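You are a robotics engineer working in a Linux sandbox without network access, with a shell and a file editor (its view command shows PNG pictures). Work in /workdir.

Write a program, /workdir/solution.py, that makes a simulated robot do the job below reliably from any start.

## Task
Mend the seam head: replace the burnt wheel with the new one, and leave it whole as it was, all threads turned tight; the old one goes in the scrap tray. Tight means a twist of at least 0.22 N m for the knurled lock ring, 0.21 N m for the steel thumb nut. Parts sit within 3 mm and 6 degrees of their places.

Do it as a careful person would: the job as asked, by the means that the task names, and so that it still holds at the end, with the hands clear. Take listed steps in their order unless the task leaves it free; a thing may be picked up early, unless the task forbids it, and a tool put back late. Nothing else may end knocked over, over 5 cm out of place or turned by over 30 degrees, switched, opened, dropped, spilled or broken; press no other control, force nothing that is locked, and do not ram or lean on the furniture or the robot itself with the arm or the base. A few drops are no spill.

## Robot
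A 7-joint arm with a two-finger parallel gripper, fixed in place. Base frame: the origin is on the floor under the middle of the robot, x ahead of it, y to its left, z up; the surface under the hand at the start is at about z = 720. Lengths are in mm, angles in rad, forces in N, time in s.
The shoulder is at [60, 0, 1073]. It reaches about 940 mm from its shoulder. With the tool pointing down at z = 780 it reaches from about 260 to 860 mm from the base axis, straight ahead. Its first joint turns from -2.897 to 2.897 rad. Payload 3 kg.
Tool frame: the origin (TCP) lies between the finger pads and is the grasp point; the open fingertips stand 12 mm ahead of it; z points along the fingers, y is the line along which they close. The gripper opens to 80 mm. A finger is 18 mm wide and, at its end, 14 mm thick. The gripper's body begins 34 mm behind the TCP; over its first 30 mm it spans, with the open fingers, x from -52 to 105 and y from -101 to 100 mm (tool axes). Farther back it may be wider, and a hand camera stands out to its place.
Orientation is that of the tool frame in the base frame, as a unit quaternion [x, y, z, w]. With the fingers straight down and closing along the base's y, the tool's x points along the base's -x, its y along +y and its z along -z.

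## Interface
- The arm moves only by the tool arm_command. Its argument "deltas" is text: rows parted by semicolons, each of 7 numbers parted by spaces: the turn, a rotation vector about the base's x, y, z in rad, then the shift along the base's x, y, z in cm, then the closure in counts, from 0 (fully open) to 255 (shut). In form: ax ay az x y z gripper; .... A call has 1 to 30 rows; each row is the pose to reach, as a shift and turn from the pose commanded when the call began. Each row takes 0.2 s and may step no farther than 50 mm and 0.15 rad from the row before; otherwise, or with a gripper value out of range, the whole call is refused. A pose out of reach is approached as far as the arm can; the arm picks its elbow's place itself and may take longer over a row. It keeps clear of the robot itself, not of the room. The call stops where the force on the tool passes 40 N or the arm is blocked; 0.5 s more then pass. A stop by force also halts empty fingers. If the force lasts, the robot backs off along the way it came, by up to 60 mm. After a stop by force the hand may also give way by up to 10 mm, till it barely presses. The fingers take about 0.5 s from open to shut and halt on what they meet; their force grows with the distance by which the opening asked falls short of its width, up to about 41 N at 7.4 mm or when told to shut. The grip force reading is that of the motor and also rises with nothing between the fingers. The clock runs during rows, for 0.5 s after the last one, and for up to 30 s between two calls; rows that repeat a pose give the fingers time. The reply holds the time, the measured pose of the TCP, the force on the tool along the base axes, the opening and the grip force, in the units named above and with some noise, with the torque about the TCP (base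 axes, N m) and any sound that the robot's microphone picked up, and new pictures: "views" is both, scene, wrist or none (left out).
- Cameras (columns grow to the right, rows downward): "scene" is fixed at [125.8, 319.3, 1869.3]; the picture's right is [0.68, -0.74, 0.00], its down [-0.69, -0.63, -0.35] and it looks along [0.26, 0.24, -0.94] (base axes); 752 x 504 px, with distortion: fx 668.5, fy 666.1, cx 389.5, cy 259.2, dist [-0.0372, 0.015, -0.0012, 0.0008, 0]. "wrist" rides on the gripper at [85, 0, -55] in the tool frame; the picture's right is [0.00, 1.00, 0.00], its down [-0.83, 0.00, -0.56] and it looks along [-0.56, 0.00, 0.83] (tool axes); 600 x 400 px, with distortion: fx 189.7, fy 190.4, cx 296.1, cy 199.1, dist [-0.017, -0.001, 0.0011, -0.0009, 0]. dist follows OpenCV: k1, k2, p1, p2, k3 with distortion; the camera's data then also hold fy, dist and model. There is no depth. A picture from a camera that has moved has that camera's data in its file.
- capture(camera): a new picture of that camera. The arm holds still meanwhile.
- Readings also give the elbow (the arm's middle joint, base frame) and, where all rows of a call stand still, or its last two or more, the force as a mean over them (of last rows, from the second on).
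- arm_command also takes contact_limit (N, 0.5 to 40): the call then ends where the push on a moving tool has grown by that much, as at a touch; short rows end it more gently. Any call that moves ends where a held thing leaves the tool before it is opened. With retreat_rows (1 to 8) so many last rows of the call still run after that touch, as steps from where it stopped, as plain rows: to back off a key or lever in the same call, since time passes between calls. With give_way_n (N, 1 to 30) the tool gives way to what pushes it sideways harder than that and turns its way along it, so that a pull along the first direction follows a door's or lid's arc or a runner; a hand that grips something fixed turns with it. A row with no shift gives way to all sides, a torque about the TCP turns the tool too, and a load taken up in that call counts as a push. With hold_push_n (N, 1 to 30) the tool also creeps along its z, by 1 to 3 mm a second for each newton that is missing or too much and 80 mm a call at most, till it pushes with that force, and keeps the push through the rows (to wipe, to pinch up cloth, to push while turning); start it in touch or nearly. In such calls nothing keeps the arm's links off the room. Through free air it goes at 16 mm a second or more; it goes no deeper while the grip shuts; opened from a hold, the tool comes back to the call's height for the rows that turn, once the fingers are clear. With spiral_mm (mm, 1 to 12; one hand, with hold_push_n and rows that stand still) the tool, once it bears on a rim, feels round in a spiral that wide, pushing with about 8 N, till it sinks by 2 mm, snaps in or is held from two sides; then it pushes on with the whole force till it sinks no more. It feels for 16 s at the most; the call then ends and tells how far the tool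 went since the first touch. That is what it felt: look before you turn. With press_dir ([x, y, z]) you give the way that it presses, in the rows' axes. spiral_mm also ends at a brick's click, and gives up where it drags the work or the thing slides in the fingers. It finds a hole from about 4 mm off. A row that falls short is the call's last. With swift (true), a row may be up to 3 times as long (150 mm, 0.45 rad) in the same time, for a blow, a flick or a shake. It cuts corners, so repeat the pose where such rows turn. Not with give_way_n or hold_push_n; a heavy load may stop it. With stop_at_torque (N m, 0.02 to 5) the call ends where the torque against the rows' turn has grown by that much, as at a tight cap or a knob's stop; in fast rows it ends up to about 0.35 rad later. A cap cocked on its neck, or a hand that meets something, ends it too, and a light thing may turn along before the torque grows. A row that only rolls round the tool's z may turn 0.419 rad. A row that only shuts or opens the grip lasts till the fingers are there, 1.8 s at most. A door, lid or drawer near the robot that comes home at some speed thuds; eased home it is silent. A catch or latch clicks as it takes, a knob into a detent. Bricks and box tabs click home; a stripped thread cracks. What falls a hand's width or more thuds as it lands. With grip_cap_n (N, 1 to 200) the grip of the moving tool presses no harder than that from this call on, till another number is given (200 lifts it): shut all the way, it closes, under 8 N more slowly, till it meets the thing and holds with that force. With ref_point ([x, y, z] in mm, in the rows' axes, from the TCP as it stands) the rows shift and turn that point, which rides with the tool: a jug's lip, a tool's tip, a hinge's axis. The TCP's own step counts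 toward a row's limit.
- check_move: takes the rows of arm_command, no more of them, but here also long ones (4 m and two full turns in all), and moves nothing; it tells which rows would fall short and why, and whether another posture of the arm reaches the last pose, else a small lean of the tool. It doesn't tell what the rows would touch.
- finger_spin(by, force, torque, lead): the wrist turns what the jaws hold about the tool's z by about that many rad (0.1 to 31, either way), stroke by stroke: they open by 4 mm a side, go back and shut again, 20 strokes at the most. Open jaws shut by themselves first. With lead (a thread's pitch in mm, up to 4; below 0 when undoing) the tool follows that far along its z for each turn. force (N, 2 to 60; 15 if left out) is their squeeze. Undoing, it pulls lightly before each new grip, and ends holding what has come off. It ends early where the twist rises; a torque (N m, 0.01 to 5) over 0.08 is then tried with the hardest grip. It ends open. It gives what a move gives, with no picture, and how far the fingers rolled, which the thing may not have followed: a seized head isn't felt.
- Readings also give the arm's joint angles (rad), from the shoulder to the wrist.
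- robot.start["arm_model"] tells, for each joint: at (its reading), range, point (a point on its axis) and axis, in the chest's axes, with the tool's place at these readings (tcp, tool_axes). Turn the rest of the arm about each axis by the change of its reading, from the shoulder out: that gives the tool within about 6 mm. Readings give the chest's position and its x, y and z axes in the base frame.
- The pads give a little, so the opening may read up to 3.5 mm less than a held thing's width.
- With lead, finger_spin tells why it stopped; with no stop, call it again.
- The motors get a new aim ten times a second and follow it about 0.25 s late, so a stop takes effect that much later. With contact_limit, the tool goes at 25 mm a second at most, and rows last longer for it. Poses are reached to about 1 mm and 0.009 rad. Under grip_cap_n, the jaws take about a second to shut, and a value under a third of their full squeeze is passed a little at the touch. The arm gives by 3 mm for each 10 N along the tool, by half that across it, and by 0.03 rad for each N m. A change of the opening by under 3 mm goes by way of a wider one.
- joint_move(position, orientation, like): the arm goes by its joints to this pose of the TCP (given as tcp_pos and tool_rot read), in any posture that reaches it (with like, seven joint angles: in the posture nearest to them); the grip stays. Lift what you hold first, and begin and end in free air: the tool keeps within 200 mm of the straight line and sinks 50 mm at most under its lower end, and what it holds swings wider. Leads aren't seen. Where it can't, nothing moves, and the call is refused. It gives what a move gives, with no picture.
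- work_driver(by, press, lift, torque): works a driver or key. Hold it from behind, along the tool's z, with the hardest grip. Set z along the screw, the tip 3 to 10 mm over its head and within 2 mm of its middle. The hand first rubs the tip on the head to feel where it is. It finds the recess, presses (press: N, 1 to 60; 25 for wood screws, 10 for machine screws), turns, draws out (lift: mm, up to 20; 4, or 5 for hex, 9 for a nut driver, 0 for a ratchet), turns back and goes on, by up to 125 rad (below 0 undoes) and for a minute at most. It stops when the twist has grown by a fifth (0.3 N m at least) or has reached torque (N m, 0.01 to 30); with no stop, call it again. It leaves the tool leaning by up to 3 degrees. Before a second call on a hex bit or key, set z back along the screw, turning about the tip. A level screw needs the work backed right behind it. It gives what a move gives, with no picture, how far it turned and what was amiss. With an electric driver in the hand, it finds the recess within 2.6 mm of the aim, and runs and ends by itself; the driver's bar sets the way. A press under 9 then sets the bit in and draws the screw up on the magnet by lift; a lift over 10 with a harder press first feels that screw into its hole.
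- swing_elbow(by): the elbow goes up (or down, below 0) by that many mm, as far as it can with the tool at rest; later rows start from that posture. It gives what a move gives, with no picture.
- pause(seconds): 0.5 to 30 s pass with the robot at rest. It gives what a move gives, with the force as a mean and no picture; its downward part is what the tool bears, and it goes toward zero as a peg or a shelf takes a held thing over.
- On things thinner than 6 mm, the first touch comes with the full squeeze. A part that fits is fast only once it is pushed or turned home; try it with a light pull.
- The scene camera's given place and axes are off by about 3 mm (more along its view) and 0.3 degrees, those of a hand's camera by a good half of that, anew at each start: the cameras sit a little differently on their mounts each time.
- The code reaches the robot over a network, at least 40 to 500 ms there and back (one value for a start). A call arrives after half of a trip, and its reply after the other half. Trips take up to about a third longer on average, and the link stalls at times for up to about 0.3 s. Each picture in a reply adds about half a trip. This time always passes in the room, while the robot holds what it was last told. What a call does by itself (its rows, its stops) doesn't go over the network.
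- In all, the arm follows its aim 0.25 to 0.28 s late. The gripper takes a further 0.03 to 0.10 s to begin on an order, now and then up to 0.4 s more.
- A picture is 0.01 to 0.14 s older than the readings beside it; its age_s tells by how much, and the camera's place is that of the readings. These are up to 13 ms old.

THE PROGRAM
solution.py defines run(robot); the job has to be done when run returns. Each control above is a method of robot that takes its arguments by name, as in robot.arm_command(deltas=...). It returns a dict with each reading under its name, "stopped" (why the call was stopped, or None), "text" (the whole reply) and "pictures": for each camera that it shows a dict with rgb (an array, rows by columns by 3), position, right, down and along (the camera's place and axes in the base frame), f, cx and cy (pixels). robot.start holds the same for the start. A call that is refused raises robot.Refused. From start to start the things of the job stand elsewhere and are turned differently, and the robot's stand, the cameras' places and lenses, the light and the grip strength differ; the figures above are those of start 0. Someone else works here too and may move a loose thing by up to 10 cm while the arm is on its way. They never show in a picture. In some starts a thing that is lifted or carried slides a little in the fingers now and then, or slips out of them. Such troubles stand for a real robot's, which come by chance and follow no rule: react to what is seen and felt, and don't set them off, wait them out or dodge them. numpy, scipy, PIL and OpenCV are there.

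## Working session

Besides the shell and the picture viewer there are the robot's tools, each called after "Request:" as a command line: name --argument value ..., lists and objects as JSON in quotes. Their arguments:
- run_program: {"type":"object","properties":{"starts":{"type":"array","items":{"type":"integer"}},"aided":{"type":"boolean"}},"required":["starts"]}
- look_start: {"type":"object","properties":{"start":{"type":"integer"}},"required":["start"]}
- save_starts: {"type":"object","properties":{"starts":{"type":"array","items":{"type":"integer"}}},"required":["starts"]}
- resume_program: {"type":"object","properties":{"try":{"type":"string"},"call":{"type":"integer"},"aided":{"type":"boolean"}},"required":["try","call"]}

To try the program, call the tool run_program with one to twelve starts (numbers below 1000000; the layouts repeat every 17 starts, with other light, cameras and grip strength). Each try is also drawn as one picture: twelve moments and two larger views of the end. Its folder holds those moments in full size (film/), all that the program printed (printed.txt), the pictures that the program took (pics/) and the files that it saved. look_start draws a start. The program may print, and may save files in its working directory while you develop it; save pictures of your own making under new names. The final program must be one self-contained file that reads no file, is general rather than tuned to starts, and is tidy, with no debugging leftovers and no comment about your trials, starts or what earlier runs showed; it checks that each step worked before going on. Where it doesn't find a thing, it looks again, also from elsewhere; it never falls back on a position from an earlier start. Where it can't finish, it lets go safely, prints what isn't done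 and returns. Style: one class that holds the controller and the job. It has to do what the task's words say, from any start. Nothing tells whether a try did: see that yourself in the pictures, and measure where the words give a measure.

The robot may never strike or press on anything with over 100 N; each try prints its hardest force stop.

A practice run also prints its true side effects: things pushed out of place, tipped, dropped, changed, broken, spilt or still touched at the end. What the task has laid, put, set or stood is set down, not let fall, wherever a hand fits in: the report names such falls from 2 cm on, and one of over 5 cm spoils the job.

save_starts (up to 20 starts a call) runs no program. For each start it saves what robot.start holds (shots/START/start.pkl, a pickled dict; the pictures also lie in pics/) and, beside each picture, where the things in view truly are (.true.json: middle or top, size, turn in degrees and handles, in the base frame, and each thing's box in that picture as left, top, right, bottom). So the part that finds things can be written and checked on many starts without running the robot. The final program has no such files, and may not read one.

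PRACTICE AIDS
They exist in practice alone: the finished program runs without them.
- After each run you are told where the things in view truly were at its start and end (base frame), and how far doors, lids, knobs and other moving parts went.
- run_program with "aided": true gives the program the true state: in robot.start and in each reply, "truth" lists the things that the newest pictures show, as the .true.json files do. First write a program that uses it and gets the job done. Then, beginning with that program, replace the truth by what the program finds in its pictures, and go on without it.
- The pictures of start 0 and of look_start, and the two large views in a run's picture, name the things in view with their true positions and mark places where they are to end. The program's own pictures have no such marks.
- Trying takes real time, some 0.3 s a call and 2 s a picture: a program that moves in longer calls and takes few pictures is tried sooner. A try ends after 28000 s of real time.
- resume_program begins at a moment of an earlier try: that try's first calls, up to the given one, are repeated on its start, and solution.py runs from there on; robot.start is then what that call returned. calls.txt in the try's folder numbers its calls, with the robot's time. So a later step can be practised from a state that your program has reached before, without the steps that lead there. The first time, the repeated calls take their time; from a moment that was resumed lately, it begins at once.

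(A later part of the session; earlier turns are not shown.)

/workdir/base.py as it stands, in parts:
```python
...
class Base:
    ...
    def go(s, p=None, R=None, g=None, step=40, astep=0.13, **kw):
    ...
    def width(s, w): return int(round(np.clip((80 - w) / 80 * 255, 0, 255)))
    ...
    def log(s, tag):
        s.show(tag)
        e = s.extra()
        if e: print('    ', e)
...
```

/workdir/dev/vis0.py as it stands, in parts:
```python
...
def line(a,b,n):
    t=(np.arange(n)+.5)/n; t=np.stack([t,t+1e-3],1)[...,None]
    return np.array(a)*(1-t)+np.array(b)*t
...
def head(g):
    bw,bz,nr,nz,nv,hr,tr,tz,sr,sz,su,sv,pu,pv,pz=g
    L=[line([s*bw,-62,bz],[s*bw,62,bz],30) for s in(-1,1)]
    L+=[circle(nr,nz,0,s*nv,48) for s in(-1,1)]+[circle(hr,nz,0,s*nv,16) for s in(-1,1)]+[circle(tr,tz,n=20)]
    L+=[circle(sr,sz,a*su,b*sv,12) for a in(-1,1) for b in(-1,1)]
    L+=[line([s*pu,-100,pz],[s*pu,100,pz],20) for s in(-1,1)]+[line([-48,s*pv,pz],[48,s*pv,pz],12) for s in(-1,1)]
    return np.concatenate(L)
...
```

```bash
cd /workdir && cat > core.py <<'E'
"""Replaces the burnt wheel of a seam welder head and builds the head up again.

Lengths are in mm and angles in rad, in the base frame. A thing's pose is (x, y, z of its foot,
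yaw). A stance of the tool is (x, y, z, yaw, lean), the lean being about the fingers' closing line.
The head's own axes point away from the robot, along the bridge, and up from the table.
"""
from types import SimpleNamespace

import cv2
import numpy as np
from numpy.linalg import norm
from scipy import ndimage
from scipy.optimize import least_squares
from scipy.spatial.transform import Rotation

DEG = np.pi / 180
RISE, TURN, TILT = np.eye(5)[2:]
LEAN = 45 * DEG     # keeps the palm off the spindle while the fingers reach down along it
POST = 85           # from the spindle to each post
PALM = 34           # from the TCP back to the palm
CLEAR = 220         # height of the TCP at which a held part passes over the head
OPEN = 80
TIGHT = 0.36        # N m aimed at, well over what either thread needs
SNUG = 0.27         # N m that will do where the fingers can give no more
TRIES = 6
CELL = 5
MAP_REACH = 600

# Hue (shifted so that red doesn't wrap), saturation and value: lowest and highest.
COLOURS = {
    'yellow': ((38, 110, 50), (54, 255, 255)),
    'red': ((8, 125, 35), (25, 255, 255)),
    'copper': ((24, 25, 40), (52, 255, 255)),
    'brass': ((28, 25, 35), (58, 255, 255)),
    'brown': ((0, 25, 0), (42, 210, 150)),
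    'steel': ((0, 0, 45), (180, 75, 255)),
    'black': ((0, 0, 0), (180, 110, 130)),
}

# half, radius, height: the footprint, a rectangle widened all round, and how tall it stands.
# rims (radius, z, y) and frames (half x, half y, z): the edges that show from above.
# seat, pin: heights of the foot when fitted and of the tip of the pin that it goes over.
# roll, lean, step: the tool's attitude for fitting it, and the turns of the grasp that serve as well.
# hold, gap, width: the TCP's height over the foot, the opening to come down with, and that when held.
# pitch, thread: the lead and the length of its thread.
KINDS = {
    'nut': dict(colour='steel', radius=15, height=18, rims=[(14.9, 18, 0), (4.5, 18, 0)], seat=159, pin=172,
                roll=67.5 * DEG, step=45 * DEG, hold=17.5, gap=42, width=(25, 31.5), pitch=1.25, thread=7.3),
    'bridge': dict(colour='yellow', half=(15, 100), height=12, frames=[(15, 100, 12)],
                   rims=[(6.7, 12, 0), (4.8, 12, POST), (4.8, 12, -POST)], seat=147, pin=172,
                   roll=90 * DEG, step=180 * DEG, hold=14.5, gap=46, width=(26, 32)),
    'swivel': dict(colour='brass', radius=17, height=24, rims=[(14, 24, 0), (6.7, 24, 0)], seat=122, pin=162,
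                   roll=90 * DEG, hold=16, gap=48, width=(26, 36)),
    'ring': dict(colour='black', radius=22, height=15, rims=[(21.8, 15, 0), (8.7, 15, 0)], seat=103, pin=162,
                 roll=112.5 * DEG, step=45 * DEG, hold=19, gap=54, width=(37.5, 45.5), pitch=1.5, thread=9),
    'washer': dict(colour='red', radius=20, height=9, rims=[(20, 9, 0), (9, 9, 0)], seat=94, pin=162,
                   lean=LEAN, hold=16.5, gap=50, width=(36, 42)),
    'flange': dict(colour='steel', radius=26, height=12, rims=[(26, 12, 0), (9, 12, 0)], seat=82, pin=162,
                   lean=LEAN, hold=16.5, gap=64, width=(48, 54)),
    'wheel': dict(colour='copper', radius=44.5, height=22, rims=[(44.5, 7, 0), (23, 22, 0)],
                  frames=[(10, 10, 22)], seat=60, pin=162,
                  lean=LEAN, step=90 * DEG, hold=24.5, gap=58, width=(42, 48)),
    'tray': dict(colour='red', half=(75, 65), height=25, frames=[(75, 65, 25)]),
}
PLAIN = dict(half=(0, 0), radius=0, rims=[], frames=[], roll=180 * DEG, lean=0, step=15 * DEG, thread=0)
TRAY_FLOOR = 4


def attitude(stance):
    return Rotation.from_euler('ZY', stance[3:]) * Rotation.from_quat([0, 1, 0, 0])


def fold(angle, period=2 * np.pi):
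    """The angle less the nearest whole number of periods."""
    return (angle + period / 2) % period - period / 2


def placed(points, pose):
    """Points given in a thing's own axes, in the base frame."""
    return np.asarray(points) @ Rotation.from_euler('z', pose[3]).as_matrix().T + pose[:3]


def lattice(*ticks):
    return np.stack(np.meshgrid(*ticks, indexing='ij'), -1)


def circle(radius, z, y=0.0, x=0.0):
    """Edge points, each paired with one a little farther along the edge."""
    angles = np.linspace(0, 2 * np.pi, int(np.clip(3 * radius, 16, 64)), endpoint=False)[:, None] + [0, 0.01]
    return np.stack([x + radius * np.cos(angles), y + radius * np.sin(angles), np.full_like(angles, z)], -1)


def rectangle(half_x, half_y, z):
    """Edge points, each paired with one a little farther along the edge."""
    corners = np.array([[half_x, half_y, z], [-half_x, half_y, z], [-half_x, -half_y, z], [half_x, -half_y, z]])
    sides = []
    for start, end in zip(corners, np.roll(corners, -1, 0)):
        shares = np.linspace(0.1, 0.9, int(np.clip(norm(end - start) / 5, 8, 32)))[:, None] + [0, 0.001]
        sides.append(start + shares[..., None] * (end - start))
    return np.concatenate(sides)


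def block_distance(points, pose, half, radius, height):
    """Distance of points from an upright block with rounded corners; below zero inside it."""
    local = (points - pose[:3]) @ Rotation.from_euler('z', pose[3]).as_matrix()
    over = np.abs(local[..., :2]) - half
    aside = norm(np.maximum(over, 0), axis=-1) + np.minimum(over.max(-1), 0) - radius
    above = local[..., 2] - height
    return np.hypot(np.maximum(aside, 0), np.maximum(above, 0)) + np.minimum(np.maximum(aside, above), 0)


def hand_points(gap):
    """Points on the fingers, palm, camera and wrist, in tool axes."""
    sides = np.array([-1, 1])
    across = np.linspace(-101, 101, 15)
    pieces = [lattice([-9, 9], sides * (gap / 2 + 14), [12, -8]), lattice([-10, 10], sides * (gap / 2 + 26), [-25]),
              lattice([-18, 0, 18], across, [-PALM]), lattice([-30, 30], across, [-50, -95]),
              lattice([-52], np.linspace(-45, 45, 7), [-45, -70, -95]),
              lattice(np.linspace(55, 110, 5), [-24, -8, 8, 24], [-46, -85])]
    pieces += [circle(58, z)[::4, 0] for z in (-110, -160, -210, -260)]
    return np.concatenate([piece.reshape(-1, 3) for piece in pieces])


def coloured(rgb, colour):
    hsv = cv2.cvtColor(rgb, cv2.COLOR_RGB2HSV)
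    hsv[..., 0] = (hsv[..., 0] + 20) % 180
    return (cv2.inRange(hsv, *COLOURS[colour]) > 0).astype(np.float32)


def local_mean(values, seen, kernel, weights=1):
    """The mean under a kernel, of what is seen; it fades where most of the kernel is hidden."""
    def spread(image, pattern):
        return cv2.filter2D(image.astype(np.float32), -1, pattern.astype(np.float32), borderType=cv2.BORDER_CONSTANT)
    return spread(values * seen, kernel * weights) / np.maximum(spread(seen, kernel), 0.6 * kernel.sum())


def nearest_edges(rgb, pixels, normals, reach):
    """For each pixel the edge that lies near it along its normal, and how clear that is (0 to 1)."""
    ticks = np.arange(-reach - 2, reach + 2.01, 0.25)
    spots = (pixels[:, None] + ticks[:, None] * normals[:, None]).astype(np.float32)
    profiles = cv2.remap(rgb.astype(np.float32), spots, None, cv2.INTER_CUBIC, borderMode=cv2.BORDER_REPLICATE)
    slopes = 4 * norm(ndimage.gaussian_filter1d(profiles, 2.5, axis=1, order=1), axis=2)
    peaks = (slopes > np.roll(slopes, 1, 1)) & (slopes >= np.roll(slopes, -1, 1)) & (np.abs(ticks) <= reach)
    best = (np.sqrt(slopes) * peaks * np.exp(-(ticks / reach) ** 2)).argmax(1).clip(1, len(ticks) - 2)
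    before, top, after = (slopes[np.arange(len(best)), best + k] for k in (-1, 0, 1))
    shifts = ticks[best] + np.clip((before - after) / np.minimum(before - 2 * top + after, -1e-6), -1, 1) / 8
    return pixels + shifts[:, None] * normals, np.clip((top - 3) / 12, 0, 1) * peaks.any(1)


class SeamHeadRepair:
    """The controller and the job.

    InterruptedError breaks off one attempt at moving a part; RuntimeError ends the job.
    """

    def __init__(self, robot):
        self.robot = robot
        self.now = robot.start
        self.shoulder = np.array(robot.start['arm_model']['point'][0][:2])
        self.gap = OPEN
        self.held = self.grip = None
        self.mount = np.zeros(6)
        self.head = self.room = None
        self.read_tool(self.bearing(self.now['tcp_pos']) + 45 * DEG)
        self.sync()
        self.stack = [self.thing('clamp flange', 'flange'), self.thing('fibre washer', 'washer'),
                      self.thing('knurled lock ring', 'ring'), self.thing('water swivel', 'swivel'),
                      self.thing('bearing bridge', 'bridge'), self.thing('left thumb nut', 'nut', side=POST),
                      self.thing('right thumb nut', 'nut', side=-POST)]
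        self.bridge = self.stack[4]
        self.burnt = self.thing('burnt wheel', 'wheel', colour='brown')
        self.wheel = self.thing('new wheel', 'wheel')
        self.tray = self.thing('scrap tray', 'tray')
        self.things = [*self.stack, self.burnt, self.wheel, self.tray]

    @staticmethod
    def thing(name, kind, side=0, **changes):
        thing = SimpleNamespace(**{**PLAIN, **KINDS[kind], **changes}, name=name, kind=kind, side=side,
                                pose=None, on_pin=False, lowest=-np.inf)
        thing.outline = np.concatenate([circle(*rim) for rim in thing.rims]
                                       + [rectangle(*frame) for frame in thing.frames])
        return thing

    # ---- moving ----

    def bearing(self, place):
        return np.arctan2(place[1] - self.shoulder[1], place[0] - self.shoulder[0])

    def read_tool(self, near_yaw):
        self.tool_rot = Rotation.from_quat(self.now['tool_rot'])
        yaw, lean, _ = (self.tool_rot * attitude(np.zeros(5)).inv()).as_euler('ZYX')
        self.tool = np.array([*self.now['tcp_pos'], near_yaw + fold(yaw - near_yaw), lean])

    def sync(self):
        """Counts the next rows from where the tool truly is."""
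        self.aim, self.aim_rot = self.tool, self.tool_rot

    def rows_text(self, rows):
        lines = []
        for stance, gap in rows:
            numbers = [*(attitude(stance) * self.aim_rot.inv()).as_rotvec(), *(stance - self.aim)[:3] / 10]
            lines.append(' '.join(f'{n:.5f}' for n in numbers) + f' {round(255 * (1 - gap / OPEN))}')
        return '; '.join(lines)

    def send(self, rows, **options):
        """Runs rows of (stance, gap) and tells whether they all ran."""
        last, self.gap = rows[-1]
        self.now = self.robot.arm_command(deltas=self.rows_text(rows), **options)
        self.read_tool((self.aim[3] + last[3]) / 2)
        whole = not self.now['stopped'] and 'out of reach' not in self.now['text']
        if whole and 'hold_push_n' not in options:
            self.aim, self.aim_rot = last, attitude(last)
        else:
            self.sync()
        if self.held and self.now['gripper_width'] < self.held.width[0] / 2:
            part, self.held = self.held, None
            self.note_slip(part)
            raise InterruptedError(f'the {part.name} slipped out')
        return whole

    def path(self, goal, gap, stride, swing):
        span = goal - self.aim
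        count = int(np.ceil(max(norm(span[:3]) / stride, norm(span[3:]) / swing, 1)))
        return [(self.aim + span * k / count, gap) for k in range(1, count + 1)]

    def move(self, goal, stride=45, swing=0.13, **options):
        rows = self.path(goal, self.gap, stride, swing)
        return all(self.send(rows[k:k + 30], **options) for k in range(0, len(rows), 30))

    def roll(self, goal, swing=0.4, **options):
        """Turns about the upright tool's axis, in long rows where the robot takes them."""
        try:
            return self.move(goal, swing=swing, **options)
        except self.robot.Refused:
            return self.move(goal, **options)

    def jaws(self, gap):
        self.send([(self.aim, gap)])

    def in_reach(self, *stances):
        try:
            reply = self.robot.check_move(deltas=self.rows_text([(stance, self.gap) for stance in stances]))
        except self.robot.Refused:
            return False
        return 'fall short' not in reply['text']

    def aloft(self, stance):
        return stance + max(self.head[2] + CLEAR - stance[2], 0) * RISE

    def route(self, goal):
        """Stances that lead over everything to above the goal, such that the goal is then in reach."""
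        start, end = self.aloft(self.aim), self.aloft(goal)
        level = [start - start[4] * TILT, end - end[4] * TILT]
        for stances in ([(start + end) / 2, end], [level[0], sum(level) / 2, level[1], end]):
            if self.in_reach(start, *stances, goal):
                del stances[len(stances) // 2 - 1]
                return stances
        return None

    def rise(self):
        goal = self.aloft(self.aim)
        if goal[2] > self.aim[2] + 3 and not any(self.move(goal, stride=25) for _ in range(3)):
            raise RuntimeError('the hand is stuck')

    def travel(self, goal, above=0):
        """Goes up, across and down to so far above the goal."""
        self.rise()
        hover = goal + above * RISE
        stances = self.route(goal) or [self.aloft(goal)]
        if hover[2] >= stances[-1][2]:
            stances.pop()
        for stance in [*stances, hover]:
            if np.abs(stance - self.aim).max() > 0.01 and not self.move(stance):
                raise InterruptedError('the arm was stopped on its way')

    def ease(self, goal):
        """Comes down to a stance in free air, taking out the arm's error on the way."""
        for above in (6, 3, 1, 0):
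            self.sync()
            self.move(goal + above * RISE, stride=5, contact_limit=8)
        for _ in range(2):
            if norm((self.tool - goal)[:2]) > 0.3 or abs(self.tool[3] - goal[3]) > 0.003:
                self.sync()
                self.move(goal, contact_limit=8)

    def lower(self, goal, stride=4):
        """Comes down by feel; tells whether it got there. A touch counts once it is felt twice."""
        for _ in range(12):
            height = self.tool[2]
            if self.move(goal, stride=stride, contact_limit=5):
                return True
            if height - self.tool[2] < 0.6:
                break
            stride = 2
        return False

    # ---- seeing ----

    def look(self, camera='wrist'):
        return self.prepare(self.robot.capture(camera=camera)['pictures'][camera], camera)

    def prepare(self, picture, camera):
        """Adds to a picture the mask of what the hand leaves in view."""
        picture = dict(picture, wrist=camera == 'wrist', rgb=np.ascontiguousarray(picture['rgb'], np.uint8))
        picture['clear'] = np.pad(np.ones(np.array(picture['rgb'].shape[:2]) - 6, np.uint8), 3)
        if picture['wrist']:
            inner = self.now['gripper_width'] / 2 - 1
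            for side in (-1, 1):
                tip = lattice([-10, 10], side * np.array([inner, inner + 16]), [13, -10])
                root = lattice([-11, 11], side * np.array([inner + 4, inner + 28]), [-25, -40])
                self.blot(picture, self.tool_rot.apply(np.reshape([tip, root], (-1, 3))) + self.tool[:3])
            brim = self.project(picture, self.tool_rot.apply([18, 0, 2 - PALM]) + self.tool[:3])
            picture['clear'][int(brim[1]):] = 0
        return picture

    def blot(self, picture, points):
        cv2.fillConvexPoly(picture['clear'], cv2.convexHull(self.project(picture, points).astype(np.int32)), 0)

    def project(self, picture, points, mount=None):
        local = (points - np.array(picture['position'])) @ np.array([picture[k] for k in ('right', 'down', 'along')]).T
        if picture['wrist']:
            mount = self.mount if mount is None else mount
            local = (local - mount[:3]) @ Rotation.from_rotvec(mount[3:]).as_matrix()
        depth = np.maximum(local[..., 2], norm(local[..., :2], axis=-1) / 2.5 + 1e-6)
        x, y = local[..., 0] / depth, local[..., 1] / depth
        k1, k2, p1, p2, k3 = picture.get('dist', np.zeros(5))
        r2 = x * x + y * y
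        gain = 1 + r2 * (k1 + r2 * (k2 + r2 * k3))
        column = picture['f'] * (x * gain + 2 * p1 * x * y + p2 * (r2 + 2 * x * x)) + picture['cx']
        row = picture.get('fy', picture['f']) * (y * gain + 2 * p2 * x * y + p1 * (r2 + 2 * y * y)) + picture['cy']
        return np.stack([column, row], -1)

    def plan_view(self, picture, centre, reach, step):
        """The picture laid on a level plane: the plane's points, their colours and which are seen."""
        ticks = np.arange(-reach, reach + step / 2, step)
        points = lattice(ticks, ticks, [0])[:, :, 0] + centre[:3]
        pixels = self.project(picture, points).astype(np.float32)
        return (points, cv2.remap(picture['rgb'], pixels, None, cv2.INTER_LINEAR),
                cv2.remap(picture['clear'], pixels, None, cv2.INTER_NEAREST))

    def match_round(self, picture, thing, near, reach):
        """Rates the places round about by the thing's two rims and its colour between them."""
        step = 1.0 if reach < 200 else 1.5
        (outer, *_), (inner, *_) = thing.rims
        ticks = np.arange(-int(outer / step) - 2, int(outer / step) + 3) * step
        offsets = ticks[:, None] + 1j * ticks
        distance, doubled = np.abs(offsets), 2 * np.angle(offsets)
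        score = 0
        for (radius, z, _), share in zip(thing.rims[::-1], (0.4, 0.6)):
            points, view, seen = self.plan_view(picture, near[:3] + [0, 0, z], reach + outer, step)
            smooth = cv2.GaussianBlur(np.sqrt(view.astype(np.float32)), (0, 0), 0.8)
            slope = np.gradient(smooth, axis=0) + 1j * np.gradient(smooth, axis=1)
            grain = (slope ** 2).sum(2) / ((np.abs(slope) ** 2).sum(2) + 0.03)
            band = np.clip(1 - np.abs(distance - radius) / step, 0, 1)
            score += share * (local_mean(grain.real, seen, band, np.cos(doubled))
                              + local_mean(grain.imag, seen, band, np.sin(doubled)))
        paint = local_mean(coloured(view, thing.colour), seen, (distance > inner + 1) & (distance < outer - 1))
        return points, score * np.clip(2 * paint, 0, 1), np.full(score.shape, near[3])

    def match_block(self, picture, thing, near, reach):
        """Rates the places round about by how well the thing's colour fills its top and no more."""
        step = 3
        size = norm(thing.half) + 15
        points, view, seen = self.plan_view(picture, near[:3] + [0, 0, thing.height], reach + size, step)
        paint = coloured(view, thing.colour)
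        ticks = np.arange(-int(size / step), int(size / step) + 1) * step
        yaws = near[3] + np.arange(-90, 90, 3) * DEG
        scores = []
        for yaw in yaws:
            outside = block_distance(lattice(ticks, ticks, [0])[:, :, 0], np.array([0, 0, 0, yaw]), thing.half, 0, 99)
            scores.append(local_mean(paint, seen, (outside < 0) & (outside > -20))
                          - 0.6 * local_mean(paint, seen, (outside > 0) & (outside < 12)))
        return points, np.max(scores, 0), yaws[np.argmax(scores, 0)]

    def spot(self, picture, thing, near, reach):
        """The likeliest pose of a thing within reach of a pose, and its score (up to 1)."""
        match = self.match_round if thing.radius else self.match_block
        points, scores, yaws = match(picture, thing, near, reach)
        allowed = norm(points[..., :2] - near[:2], axis=-1) <= reach
        for other in self.things:
            if other is not thing and other.kind == thing.kind and other.pose is not None:
                allowed &= norm(points[..., :2] - other.pose[:2], axis=-1) > 10
        best = np.unravel_index(np.argmax(scores * allowed), scores.shape)
        pose = np.array([*points[best][:2], near[2], yaws[best]])
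        return pose, scores[best] * allowed[best]

    def fit_edges(self, pictures, model, guess, spread, reaches, start=None):
        """Fits values such that model(values), an outline and a camera mount, meets the pictures' edges.

        Also gives the share of the outline in view that then lies on an edge.
        """
        values = guess if start is None else start
        for reach in reaches:
            found, in_view = [], 0
            for picture in pictures:
                pixels = self.project(picture, *model(values))
                normals = (pixels[:, 1] - pixels[:, 0])[:, ::-1] * [-1, 1]
                normals /= norm(normals, axis=1, keepdims=True) + 1e-9
                edges, weights = nearest_edges(picture['rgb'], pixels[:, 0], normals, reach)
                seen = cv2.remap(picture['clear'], pixels.astype(np.float32), None, cv2.INTER_NEAREST)[:, 0]
                found.append((picture, edges, normals, weights * seen))
                in_view += int(seen.sum())
            weights = np.concatenate([entry[3] for entry in found])

            def misses(trial):
                outline, mount = model(trial)
                return np.concatenate([((self.project(picture, outline[:, 0], mount) - edges) * normals).sum(1)
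                                       for picture, edges, normals, _ in found])

            def costs(trial):
                scaled = misses(trial) / max(0.3, reach / 5)
                return np.append(0.5 * weights * np.sign(scaled) * np.sqrt(np.log1p(scaled ** 2)),
                                 (trial - guess) / spread)

            values = least_squares(costs, values, x_scale=spread, max_nfev=12).x
        return values, ((np.abs(misses(values)) < 1) & (weights > 0.1)).sum() / max(in_view, 1)

    def square_yaw(self, picture, wheel, pose):
        """The yaw of a wheel's square hole, from the four corners that reach into a circle round it."""
        half, _, z = wheel.frames[0]
        points = circle(1.2 * half, z)
        pixels = self.project(picture, placed(points, pose)).astype(np.float32)
        shades = cv2.remap(picture['rgb'], pixels, None, cv2.INTER_LINEAR)[:, 0].sum(1)
        corners = (-np.log(shades + 30.0) * np.exp(4j * np.arctan2(points[:, 0, 1], points[:, 0, 0]))).sum()
        return pose[3] + np.angle(-corners) / 4

    def locate(self, picture, thing, near, reach):
        """Finds a resting thing in a picture and notes its pose; tells whether it was there."""
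        pose, score = self.spot(picture, thing, near, reach)
        if score < 0.5:
            return False

        def fit(yaw):
            return self.fit_edges([picture], lambda v: (placed(thing.outline, v), None), np.append(pose[:3], yaw),
                                  np.array([3, 3, 0.01, 0.3]), (4, 2.5, 1.5))

        turns = np.arange(0, 90, 22.5) * DEG if thing is self.wheel else [0]
        thing.pose, _ = max((fit(pose[3] + turn) for turn in turns), key=lambda result: result[1])
        return True

    def lookouts(self, near):
        """Pictures of the table from one place after another."""
        facing = self.bearing(near)
        for forward, left, turn in ((-40, 0, 0), (-120, 0, 90), (-80, 180, 0), (-80, -180, 0), (-200, 0, 0)):
            place = placed([forward, left, 0], np.array([*near[:2], self.head[2] + CLEAR + 70, facing]))
            out = place[:2] - self.shoulder
            place[:2] = self.shoulder + out * np.clip(norm(out), 340, 700) / norm(out)
            try:
                self.travel(np.array([*place, self.bearing(place) + turn * DEG, 0]))
            except InterruptedError:
                continue
            yield self.look_past_load()
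            yield self.look('scene')

    def look_past_load(self):
        picture = self.look()
        if self.held:
            self.blot(picture, placed(self.held.outline[:, 0] * [1.1, 1.1, 1], self.held_pose()))
        return picture

    def search(self, thing):
        """Looks for a thing that isn't where it was."""
        near = self.head if thing.pose is None else np.array([*thing.pose[:2], self.head[2], thing.pose[3]])
        if not any(self.locate(picture, thing, near, 450) for picture in self.lookouts(near)):
            raise RuntimeError(f'the {thing.name} is nowhere to be seen')

    def see_grip(self, part):
        """Measures how the held part sits in the fingers."""
        picture = self.look()
        expected = self.held_pose()
        closing = self.tool_rot.apply([0, 1, 0])

        def model(values):
            upright = placed(part.outline, np.array([0, 0, 0, values[3]]))
            return upright @ Rotation.from_rotvec(values[4] * closing).as_matrix().T + values[:3], None

        guess = np.append(expected, 0)
        values, share = self.fit_edges([picture], model, guess, np.array([1, 1, 0.3, 0.03, 0.003]), (5, 3, 1.5))
        self.note_grip(values[:4], values[4])
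        return values - guess, share

    # ---- the work place ----

    def find_bridge(self):
        """A first pose of the head, from the yellow of its bridge."""
        def sight(picture, near, reach):
            pose, score = self.spot(picture, self.bridge, near + [0, 0, self.bridge.seat, 0], reach)
            facing = self.bearing(pose)
            if score > 0.4:
                self.head = np.array([*pose[:2], near[2], facing + fold(pose[3] - facing, np.pi)])
            return score > 0.4

        facing = self.bearing(self.tool)
        ahead = self.head = np.append(placed([550, 0, 0], np.array([*self.shoulder, 720, facing])), facing)
        if not sight(self.prepare(self.robot.start['pictures']['scene'], 'scene'), ahead, 650):
            if not any(sight(picture, ahead, 650) for picture in self.lookouts(ahead)):
                raise RuntimeError('the seam head is nowhere to be seen')
        for picture in self.lookouts(self.head):
            if picture['wrist'] and sight(picture, self.head, 150):
                return picture
        raise RuntimeError('the seam head is nowhere to be seen')

    def measure_head(self):
        """Fits the head's pose and the hand camera's mount to pictures from all sides."""
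        outline = np.concatenate(
            [rectangle(15, 100, 159), rectangle(55, 110, 13), circle(6.7, 159)]
            + [circle(radius, 177, side) for radius in (14.9, 4.4) for side in (-POST, POST)]
            + [circle(4.7, 17.6, y, x) for x in (-43, 43) for y in (-98, 98)])
        pictures = [self.find_bridge()]
        for forward, turn, lean in ((0, -80, 0), (0, 0, 0), (0, 90, 0), (0, 180, 0), (-40, 180, LEAN)):
            stance = np.array([*placed([forward, 0, CLEAR + 10], self.head), self.head[3] + turn * DEG, lean])
            self.roll(stance)
            self.jaws(OPEN)
            pictures.append(self.look())
        values, share = self.fit_edges(
            pictures, lambda v: (placed(outline, v), v[4:]), np.append(self.head, self.mount),
            np.array([15, 15, 15, 0.1, 2, 2, 3, 0.004, 0.004, 0.003]), (10, 8, 5, 3, 2, 1.5))
        if share < 0.5:
            raise RuntimeError('the seam head does not look as it should')
        self.head, self.mount = values[:4], values[4:]
        return pictures

    def survey(self):
        self.jaws(OPEN)
        pictures = self.measure_head() + [self.look('scene')]
        for part in (*self.stack, self.burnt):
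            part.pose, part.on_pin = self.seat(part), True
        for thing in (self.wheel, self.tray):
            if not any(self.locate(picture, thing, self.head, 450) for picture in pictures):
                self.search(thing)
        self.map_room(pictures + [self.prepare(self.robot.start['pictures']['scene'], 'scene')])

    def map_room(self, pictures):
        """Maps how far each place is from ground that is neither bare table nor a known thing."""
        bare = False
        for picture in pictures:
            points, view, seen = self.plan_view(picture, self.head, MAP_REACH, CELL)
            logs = np.log(cv2.GaussianBlur(view.astype(np.float32), (0, 0), 0.7) + 4)
            tint = logs - logs.mean(2, keepdims=True)
            front = (seen > 0) & (block_distance(points, self.head, (55, 110), 0, 0) < 200)
            front &= norm(points[..., :2] - self.shoulder, axis=2) < norm(self.head[:2] - self.shoulder)
            if front.any():
                table = np.median(tint[front], 0)
                bare = bare | (seen > 0) & (norm(tint - table, axis=2) < 0.45 * norm(table))
        unknown = ndimage.binary_opening(~bare & (self.known_distance(points) > 12), iterations=2)
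        self.room = CELL * (ndimage.distance_transform_edt(~unknown) - ndimage.distance_transform_edt(unknown))

    def seat(self, part):
        return np.append(placed([0, part.side, part.seat], self.head), self.head[3])

    def known_distance(self, points, but=None):
        posts = [np.append(placed([0, side, 0], self.head), 0) for side in (-POST, POST)]
        blocks = [(self.head, (55, 110), 0, 18), (self.head, (0, 0), 38, 60), (self.head, (0, 0), 13, 162)]
        blocks += [(post, (0, 0), 9, 172) for post in posts]
        blocks += [(thing.pose, thing.half, thing.radius, thing.height) for thing in self.things
                   if thing.pose is not None and thing is not but]
        return np.min([block_distance(points, *block) for block in blocks], 0)

    def clearance(self, points, but):
        """Distance of points from all but one thing. What is unknown is taken to rise steeply."""
        cells = np.moveaxis(points[..., :2] - self.head[:2] + MAP_REACH, -1, 0) / CELL
        unknown = ndimage.map_coordinates(self.room, cells, order=1, mode='nearest')
        return np.minimum(self.known_distance(points, but), unknown + 0.4 * (points[..., 2] - self.head[2]))

    def hand_clearance(self, part, stance, shifts=np.zeros(3)):
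        points = attitude(stance).apply(hand_points(part.gap)) + stance[:3]
        distances = self.clearance(points + shifts[..., None, :], part)
        return distances.min(-1)

    # ---- taking and putting ----

    def grasp_stance(self, part, yaw, lean):
        """A leaning finger meets the part with its lower corner, which lies a little ahead of the TCP."""
        place = placed([2 * lean / LEAN, 0, part.hold], np.append(part.pose[:3], yaw))
        return np.array([*place[:2], max(place[2], part.lowest) if part.on_pin else place[2], yaw, lean])

    def choose_grasp(self, part, to_fit):
        """The grasp in reach with the most room; to fit the part, only one that serves for that."""
        middle = self.bearing(part.pose) + 45 * DEG
        options = []
        for lean in [part.lean] if to_fit or not part.radius else [0, LEAN / 2, LEAN]:
            for turn in np.arange(0, 2 * np.pi - 0.01, 15 * DEG if part.radius and not to_fit else part.step):
                yaw = middle + fold(part.pose[3] + part.roll + turn - middle)
                stance = self.grasp_stance(part, yaw, lean)
                room = self.hand_clearance(part, stance)
                if abs(yaw - middle) < 145 * DEG and room > (8 if to_fit else -10):
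                    options.append((min(room, 20) - 2 * abs(yaw - self.parking_yaw()) - 8 * lean, stance))
        options.sort(key=lambda option: -option[0])
        return next((stance for _, stance in options[:12] if self.route(stance)), None)

    def parking_yaw(self):
        return self.head[3] + 90 * DEG

    def note_grip(self, pose, tilt=0.0):
        self.grip = SimpleNamespace(offset=self.tool_rot.inv().apply(pose[:3] - self.tool[:3]),
                                    turn=self.tool[3] - pose[3], lean=self.tool[4] - tilt)

    def held_pose(self):
        return np.append(self.tool[:3] + self.tool_rot.apply(self.grip.offset), self.tool[3] - self.grip.turn)

    def note_slip(self, part):
        pose, seat = self.held_pose(), self.seat(part)
        part.on_pin = norm(pose[:2] - seat[:2]) < 4 and pose[2] < self.head[2] + part.pin
        part.pose = seat + [0, 0, part.thread, 0] if part.on_pin else np.array([*pose[:2], self.head[2], pose[3]])

    def carrying_stance(self, place, yaw):
        """The stance near a yaw that stands the held part on a place, square to that yaw."""
        stance = np.array([*place[:3], yaw + fold(self.grip.turn - self.held.roll, self.held.step), self.grip.lean])
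        stance[:3] -= attitude(stance).apply(self.grip.offset)
        return stance

    def grips(self, part):
        return part.width[0] < self.now['gripper_width'] < part.width[1]

    def close_on(self, part, stance):
        """Comes down round a part and shuts the fingers on it."""
        self.jaws(part.gap)
        self.sync()
        self.lower(stance + (part.height + 20 - part.hold) * RISE, stride=5)
        self.sync()
        if not self.lower(stance):
            if self.tool[2] > stance[2] + 4:
                raise InterruptedError(f'the hand met something on its way down to the {part.name}')
            self.move(self.aim + 0.5 * RISE)
        if part.kind == 'ring' and part.on_pin and not self.lower(stance - 4 * RISE, stride=1):
            part.lowest = self.tool[2] + 0.4
            self.move(self.aim + 0.4 * RISE)
        self.jaws(0)
        if not self.grips(part):
            raise InterruptedError(f'the fingers did not close on the {part.name}')

    def lift(self, part):
        self.note_grip(part.pose)
        self.grip.offset[1] = 0
        self.held = part
        if part.on_pin:
            self.move(self.aim + (self.head[2] + part.pin + 5 - part.pose[2]) * RISE, stride=8)
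        part.on_pin = False
        self.rise()

    def take_off(self, part):
        """Takes a part off its pin."""
        if not part.lean:
            part.lowest = max(part.lowest, self.head[2] + part.pin - PALM)
        stance = self.grasp_stance(part, self.stroke(part)[0] if part.thread else self.head[3] + part.roll, part.lean)
        self.jaws(part.gap)
        self.travel(stance, above=self.head[2] + max(part.pin, part.seat + part.height) + 28 - stance[2])
        self.close_on(part, stance)
        if part.thread:
            self.unscrew(part)
        self.lift(part)

    def pick_up(self, part, to_fit):
        """Takes a part from the table, after a last look at it from just above."""
        for _ in range(TRIES):
            stance = self.choose_grasp(part, to_fit)
            if stance is None and to_fit:
                self.carry(part, self.park)
                continue
            if stance is None:
                raise RuntimeError(f'there is no way to grasp the {part.name}')
            self.jaws(OPEN)
            self.travel(stance, above=50)
            before = part.pose
            if not self.locate(self.look(), part, before, 130):
                self.search(part)
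                continue
            turn = fold(part.pose[3] - before[3], part.step)
            if norm((part.pose - before)[:2]) < 6 and abs(turn) < 10 * DEG:
                stance = self.grasp_stance(part, stance[3] + turn, stance[4])
                self.close_on(part, stance)
                self.lift(part)
                return
        raise RuntimeError(f'the {part.name} could not be picked up')

    def let_go(self, part):
        part.pose, self.held = self.held_pose(), None
        self.jaws(part.gap)
        self.rise()

    def set_down(self, part, stance, level):
        """Lowers the held part until it rests at a level, and lets go."""
        self.sync()
        if self.lower(stance + 5 * RISE, stride=5) and self.lower(stance - 10 * RISE, stride=2):
            raise InterruptedError(f'nothing bore the {part.name}')
        if self.tool[2] > stance[2] + 7:
            raise InterruptedError(f'something lies under the {part.name}')
        self.let_go(part)
        part.pose[2] = level

    def park(self, part):
        """Stands the held part on a free spot from which it can be taken to be fitted."""
        spots = placed(lattice(np.arange(-340, -80, 20), np.arange(-340, 341, 20), [0]).reshape(-1, 3), self.head)
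        spots = spots[norm(spots[:, :2] - self.shoulder, axis=1) > 350]
        putting = self.carrying_stance(np.zeros(3), self.parking_yaw())
        taking = np.array([0, 0, part.hold, self.parking_yaw(), part.lean])
        footprint = placed(part.outline[:, 0] * [1, 1, 0], np.array([0, 0, 0, putting[3] - self.grip.turn]))
        room = np.min([self.clearance(footprint + spots[:, None], part) - 15,
                       self.hand_clearance(part, putting, spots), self.hand_clearance(part, taking, spots)], 0)
        merit = np.minimum(room, 28) - 0.03 * norm(spots - self.head[:3], axis=1)
        for best in np.argsort(-merit)[:12]:
            stance = putting + np.append(spots[best], [0, 0])
            if room[best] > 0 and self.route(stance):
                self.travel(stance, above=35)
                self.set_down(part, stance, self.head[2])
                return
        raise RuntimeError(f'there is no room to put the {part.name} down')

    def scrap(self, part):
        """Lays the held part in the middle of the tray."""
        for _ in range(TRIES):
            before = self.tray.pose
            floor = before[:3] + [0, 0, TRAY_FLOOR]
            stances = [self.carrying_stance(floor, self.bearing(floor)) + turn * TURN
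                       for turn in np.arange(-45, 136, 15) * DEG]
            stance = max(stances, key=lambda s: min(self.hand_clearance(part, s + 25 * RISE), 40)
                         - abs(s[3] - self.aim[3]))
            self.travel(stance, above=CLEAR - 30)
            if not self.locate(self.look_past_load(), self.tray, before, 150):
                self.search(self.tray)
            elif norm((self.tray.pose - before)[:2]) < 8:
                stance[:2] += (self.tray.pose - before)[:2]
                self.move(stance + 35 * RISE)
                self.set_down(part, stance, floor[2])
                return
        raise RuntimeError('the scrap tray could not be reached')

    # ---- fitting ----

    def fit(self, part):
        """Puts the held part over its pin and down on its seat, and turns a thread tight."""
        seat = self.seat(part)
        rest = seat + [0, 0, part.thread, 0]
        depth = part.pin - part.seat - part.thread
        self.travel(self.carrying_stance(rest, seat[3] + part.roll), above=depth + 20)
        self.see_grip(part)
        goal = self.carrying_stance(rest, seat[3] + part.roll)
        self.ease(goal + (depth + 2) * RISE)
        for _ in range(4):
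            self.lower(goal - 4 * RISE, stride=3)
            height = self.tool[2]
            if height < goal[2] + 2.5:
                break
            self.send([(self.aim, 0)], hold_push_n=8, spiral_mm=3, press_dir=[0, 0, -1])
            if self.tool[2] > height - 1.5:
                raise InterruptedError(f'the {part.name} did not go over its pin')
            goal[:2] = self.tool[:2]
        if abs(self.tool[2] - goal[2]) > 3.5:
            raise InterruptedError(f'the {part.name} did not come to its seat')
        part.pose, part.on_pin, self.held = rest, True, None
        if part.thread:
            self.screw(part)
        self.jaws(part.gap)
        self.rise()

    def stroke(self, part):
        """The yaws between which a knurled part is turned, both square to its flats."""
        if part.kind == 'ring':
            return self.head[3] + np.array([22.5, 157.5]) * DEG
        facing = self.bearing(part.pose)
        return facing + fold(self.head[3] - facing, part.step) + np.array([-67.5, 157.5]) * DEG

    def regrip(self, part, yaw):
        self.jaws(part.gap)
        self.roll(self.grasp_stance(part, yaw, 0))
        self.jaws(0)
        if not self.grips(part):
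            raise InterruptedError(f'the fingers lost the {part.name}')

    def wind(self, part, yaw, press=0.0, **options):
        """Turns the gripped part to a yaw of the tool, following its thread."""
        seat, start, height = self.seat(part)[2], self.tool[3], part.pose[2]

        def follow(to):
            part.pose[2] = np.clip(height + part.pitch * (to - start) / (2 * np.pi), seat, seat + part.thread)

        follow(yaw)
        whole = self.roll(self.grasp_stance(part, yaw, 0) - press * RISE, **options)
        follow(self.tool[3])
        return whole

    def comes_off(self, part):
        """Tries the gripped part with a light pull."""
        start, height = self.aim, self.tool[2]
        self.send([(start + 4 * RISE, 0)] * 2)
        if self.grips(part) and self.tool[2] > height + 2.7 and self.now['contact_force'][2] > -4:
            return True
        self.jaws(part.gap)
        self.move(start)
        return False

    def unscrew(self, part):
        first, last = self.stroke(part)
        free = self.seat(part)[2] + part.thread
        for _ in range(int((part.thread / part.pitch + 5) * 2 * np.pi / (last - first))):
            self.wind(part, last)
            if part.pose[2] > free - 0.01:
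                height = self.tool[2]
                if self.comes_off(part):
                    part.pose[2] += self.tool[2] - height
                    return
            self.regrip(part, first)
        raise RuntimeError(f'the {part.name} does not come off')

    def screw(self, part):
        """Runs the part down its thread, then tightens it in small steps by the twist that is felt."""
        first, last = self.stroke(part)
        needed = part.thread / part.pitch * 2 * np.pi
        turned = twist = firm = 0.0
        careful = snug_steps = 0
        self.regrip(part, last)
        while turned < needed + 6 * np.pi and firm < TIGHT and snug_steps < 20:
            if self.aim[3] < first + 0.02:
                self.regrip(part, last)
            start = self.aim[3]
            if careful or twist > 0.12:
                self.wind(part, max(start - 0.04, first))
                careful = max(careful - 1, 0)
            elif not self.wind(part, first, press=0.8 if turned < 2 * np.pi else 0.0, stop_at_torque=0.15,
                               swing=0.4 if turned + start - first < needed - np.pi else 0.2):
                careful = 3
            turned += max(start - self.aim[3], 0.01)
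            before, twist = twist, self.now['torque'][2]
            firm = max(firm, min(before, twist), twist - 0.12)
            snug_steps += firm > SNUG
        if firm < SNUG:
            raise InterruptedError(f'the {part.name} did not turn tight')
        if turned < needed - 3 * np.pi:
            raise InterruptedError(f'the {part.name} jammed before it was down')

    # ---- the job ----

    def carry(self, part, deliver):
        """Takes a part from where it is and delivers it, beginning anew after a mishap."""
        for _ in range(TRIES):
            try:
                if part.on_pin:
                    self.take_off(part)
                elif not self.held:
                    self.pick_up(part, deliver == self.fit)
                deliver(part)
                return
            except InterruptedError as mishap:
                print(f'Trying again: {mishap}.')
                if not self.held:
                    self.jaws(part.gap)
        raise RuntimeError(f'the {part.name} could not be put in its place')

    def mend(self):
        self.survey()
        for part in (*self.stack[::-1], self.burnt):
            self.carry(part, self.park)
        self.carry(self.burnt, self.scrap)
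        for part in (self.wheel, *self.stack):
            self.carry(part, self.fit)
        self.move(self.aim + 60 * RISE)

    def run(self):
        try:
            self.mend()
            print('The seam head is mended.')
        except (RuntimeError, InterruptedError, self.robot.Refused) as trouble:
            print(f'Not done: {trouble}.')


def run(robot):
    SeamHeadRepair(robot).run()
E
cat > dev/off.py <<'E'
import sys; sys.path.insert(0,'/workdir')
import pickle,json,time,numpy as np,cv2
from core import *
np.set_printoptions(suppress=True,precision=2,linewidth=200)
def load(f): return pickle.load(open(f,'rb'))
class Fake:
    def __init__(s,st): s.start=load(f'/workdir/shots/{st}/start.pkl')
def job(st): return SeamHeadRepair(Fake(st))
def pic(j,f,w=80,cam='wrist'):
    d=load(f); j.now=dict(tcp_pos=d['tcp'],tool_rot=d['rot'],gripper_width=d.get('w',w)); j.read_tool(1.5)
    return j.prepare(d['pic'],d.get('cam',cam)),d['truth']
def tr(t,name): return [x for x in t if x['name']==name and 'centre' in x]
E
cat > dev/t1.py <<'E'
from off import *
for st in range(17):
    j=job(st); t=json.load(open(f'shots/{st}/pics/000_scene.true.json'))['things']
    f=j.bearing(j.tool); ahead=np.append(placed([550,0,0],np.array([*j.shoulder,720,f])),f)
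    p=j.prepare(j.robot.start['pictures']['scene'],'scene'); t0=time.time()
    pose,sc=j.spot(p,j.bridge,ahead+[0,0,147,0],650); b=tr(t,'bearing bridge')[0]
    o=[st,round(norm(ahead[:2]-b['centre'][:2])),pose[:2]-b['centre'][:2],round(fold(pose[3]/DEG-b['yaw']-90,180),1),round(sc,2),round(time.time()-t0,1)]
    j.head=np.array([*pose[:2],720,pose[3]])
    pose,sc=j.spot(p,j.wheel,j.head,450); w=tr(t,'new wheel')[0]; o+=['wheel',pose[:2]-w['centre'][:2],round(sc,2)]
    if j.locate(p,j.wheel,j.head,450): o+=[round(fold(j.wheel.pose[3]/DEG-w['yaw'],90),1)]
    pose,sc=j.spot(p,j.tray,j.head,450); w=[x for x in t if 'top' in x][0]; o+=['tray',pose[:2]-w['top'][:2],round(sc,2),round(fold(pose[3]/DEG-w['yaw'],180))]
    print(*o)
E
python3 dev/t1.py
```

```text
0 402 [-0.68 -6.13] 1.1 0.71 3.4 wheel [ 3.32 -8.13] 0.86 -1.9 tray [ 2.08 -4.37] 0.9 -2
1 242 [-6.26  0.83] -1.1 0.68 3.0 wheel [-6.76  1.33] 0.86 9.2 tray [-6.51  3.58] 0.93 0
2 287 [-7.38  3.27] -1.2 0.71 3.1 wheel [-2.88  2.27] 0.74 -0.1 tray [-5.63  3.02] 0.93 1
3 399 [-5.07  2.8 ] -1.8 0.71 3.3 wheel [0.93 0.8 ] 0.87 -3.4 tray [-4.31  2.56] 0.92 0
4 221 [-23.95  -8.73] 1.6 0.72 3.4 wheel [-5.95 -5.73] 0.88 2.8 tray [-10.2   -2.97] 0.88 0
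5 284 [-5.3   1.16] -1.1 0.71 3.3 wheel [-4.8   2.16] 0.87 4.2 tray [-3.55  2.92] 0.93 -1
6 486 [-2.79 13.12] 1.0 0.79 3.3 wheel [2.21 2.62] 0.86 -4.7 tray [1.96 2.88] 0.66 1
7 282 [-3.25  2.66] -0.5 0.7 2.9 wheel [1.25 2.16] 0.86 0.7 tray [0.5  6.42] 0.95 0
8 491 [-3.83  4.39] 0.2 0.71 2.5 wheel [ 5.17 -3.11] 0.85 -4.9 tray [ 3.92 -2.85] 0.83 1
9 479 [-5.8   0.34] -1.3 0.69 2.9 wheel [-0.8  -0.16] 0.88 -1.6 tray [-3.04  0.09] 0.93 1
10 244 [-6.93  4.12] 1.5 0.7 3.3 wheel [3.07 6.12] 0.88 -2.1 tray [-1.18 10.87] 0.81 0
11 228 [-11.76   2.35] 0.4 0.68 3.2 wheel [-10.26   5.35] 0.87 3.2 tray [-13.    5.1] 0.93 0
12 473 [ 5.57 -1.6 ] 1.2 0.7 3.1 wheel [ 9.07 -2.1 ] 0.88 -1.5 tray [ 7.33 -1.84] 0.92 -1
13 377 [-5.43  1.36] 1.3 0.7 2.7 wheel [-3.93  2.36] 0.87 1.0 tray [-9.68  6.11] 0.92 -1
14 487 [-2.23  4.07] 1.0 0.7 2.8 wheel [1.27 2.07] 0.87 1.7 tray [-0.48  3.83] 0.95 0
15 147 [-4.15 -9.3 ] -0.7 0.72 2.7 wheel [ 1.35 -1.3 ] 0.83 6.7 tray [-0.4  -2.55] 0.91 -1
16 206 [-6.63 -4.82] 0.3 0.71 2.5 wheel [-0.13 -6.82] 0.89 -9.0 tray [-6.88 -3.07] 0.61 -2
```

```bash
cd /workdir && cat > dev/t2.py <<'E'
from off import *
ims=[]
for st in (0,1,2,3,5,6,10,15):
    j=job(st); P=[pic(j,f'runs/015_start{st}/v{k}.pkl') for k in range(6)]; t=P[1][1]+P[0][1]; P=[p for p,_ in P]
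    S,_=pic(j,f'runs/015_start{st}/s5.pkl',cam='scene')
    b=tr(t,'bearing bridge')[0]; T=np.array([*b['centre'][:2],720,(b['yaw']+90)*DEG])
    pose,sc=j.spot(P[0],j.bridge,T+[7,-5,147,0.03],150); o=[st,pose[:2]-T[:2],round((pose[3]-T[3])/DEG,1),round(sc,2)]
    j.head=pose-[0,0,147,0]
    it=iter(P[1:]+[S])
    j.find_bridge=lambda:P[0]; j.roll=lambda s:0; j.jaws=lambda g:0; j.look=lambda c=0:next(it)
    t0=time.time(); j.survey(); w=tr(t,'new wheel')[0]; y=[x for x in t if 'top' in x][0]
    print(*o,'|',j.head[:3]-T[:3],round((j.head[3]-T[3])/DEG,2),j.mount[:3],j.mount[3:]/DEG,'wheel',j.wheel.pose[:2]-w['centre'][:2],round(fold(j.wheel.pose[3]/DEG-w['yaw'],90),1),'tray',j.tray.pose[:2]-y['top'][:2],round(time.time()-t0,1))
    g=j.choose_grasp
    j.route=lambda s:True
    for p in (*j.stack,j.burnt): p.pose=None
    for tf in (True,False):
        s=g(j.wheel,tf)
        print('    grasp',tf,None if s is None else ((s[3]-j.head[3])/DEG,s[4]/DEG,j.hand_clearance(j.wheel,s)))
    pts,view,seen=j.plan_view(j.prepare(j.robot.start['pictures']['scene'],'scene'),j.head,600,5)
    v=view[:,:,::-1].copy(); v[j.room<0]=v[j.room<0]*0.5+[0,100,0]
    ims.append(cv2.resize(v[::-1,::-1],(460,460)))
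cv2.imwrite('pics/a.png',np.vstack([np.hstack(ims[:4]),np.hstack(ims[4:])]))
E
python3 dev/t2.py
```

```text
0 [-4.12 -7.12] -1.3 0.71 | [-0.92 -0.84  0.94] 0.01 [-0.33  0.2  -2.48] [-0.15 -0.09  0.02] wheel [-0.68 -0.14] 3.3 tray [-3.69  1.96] 4.1
    grasp True (np.float64(145.2994673705618), np.float64(45.0), np.float64(79.82152652196082))
    grasp False (np.float64(85.29946737056189), np.float64(0.0), np.float64(32.734380612893744))
1 [-4.12 -7.12] -1.3 0.72 | [ 0.82 -0.62  1.11] -0.17 [-0.69 -0.28  1.02] [-0.25  0.21 -0.05] wheel [2.02 0.02] 6.8 tray [-0.71  0.69] 4.3
    grasp True (np.float64(191.9605560984801), np.float64(45.0), np.float64(26.159461193576362))
    grasp False (np.float64(11.960556098480136), np.float64(0.0), np.float64(23.681097853269552))
2 [-4.12 -4.12] 1.7 0.74 | [ 0.77 -0.33  0.62] -0.08 [ 3.05 -1.07  1.6 ] [-0.09  0.09  0.15] wheel [ 0.4  -1.22] 6.7 tray [0.11 2.14] 4.2
    grasp True (np.float64(78.74369391982272), np.float64(45.0), np.float64(16.106816777152027))
    grasp False (np.float64(123.74369391982276), np.float64(0.0), np.float64(42.47502479879468))
3 [-7.12 -1.12] -1.3 0.69 | [-0.47 -0.22  0.47] 0.03 [-0.42  0.28 -2.01] [-0.02  0.1  -0.03] wheel [-1.38 -0.4 ] -1.0 tray [-2.4   3.09] 3.9
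    grasp True (np.float64(66.0092062474645), np.float64(45.0), np.float64(74.21112198496962))
    grasp False (np.float64(96.00920624746446), np.float64(0.0), np.float64(62.77331794792261))
5 [-7.12 -1.12] -1.3 0.69 | [0.06 0.8  1.07] -0.04 [-0.18  0.02 -2.2 ] [-0.22  0.19 -0.02] wheel [0.77 0.5 ] 9.5 tray [-3.07  3.23] 4.2
    grasp True (np.float64(193.56859930584025), np.float64(45.0), np.float64(36.03265358037157))
    grasp False (np.float64(13.568599305840209), np.float64(0.0), np.float64(26.842007689707625))
6 [-7.12 -1.12] 1.7 0.72 | [0.13 0.59 1.22] 0.13 [-1.64  0.99 -2.69] [-0.22  0.11 -0.15] wheel [-1.59 -0.16] -0.6 tray [-1.8   2.57] 4.1
    grasp True (np.float64(132.2925661297779), np.float64(45.0), np.float64(53.07790718890938))
    grasp False (np.float64(87.29256612977787), np.float64(0.0), np.float64(24.616717305698025))
10 [-4.12 -1.12] 1.7 0.7 | [0.16 0.81 1.06] -0.33 [ 0.06 -1.94 -1.92] [-0.1  -0.09  0.35] wheel [1.31 2.17] 4.5 tray [-2.02  0.5 ] 4.3
    grasp True None
    grasp False (np.float64(38.820301438580444), np.float64(0.0), np.float64(17.997612701474665))
15 [-4.12 -1.12] -1.3 0.69 | [-0.05 -0.81  0.92] 0.04 [-1.56 -1.94  1.81] [-0.12  0.17 -0.03] wheel [-1.17 -1.95] 4.1 tray [-0.93  2.42] 3.9
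    grasp True (np.float64(175.0440415127555), np.float64(45.0), np.float64(22.821745259069562))
    grasp False (np.float64(115.04404151275543), np.float64(0.0), np.float64(20.051439317705366))
```

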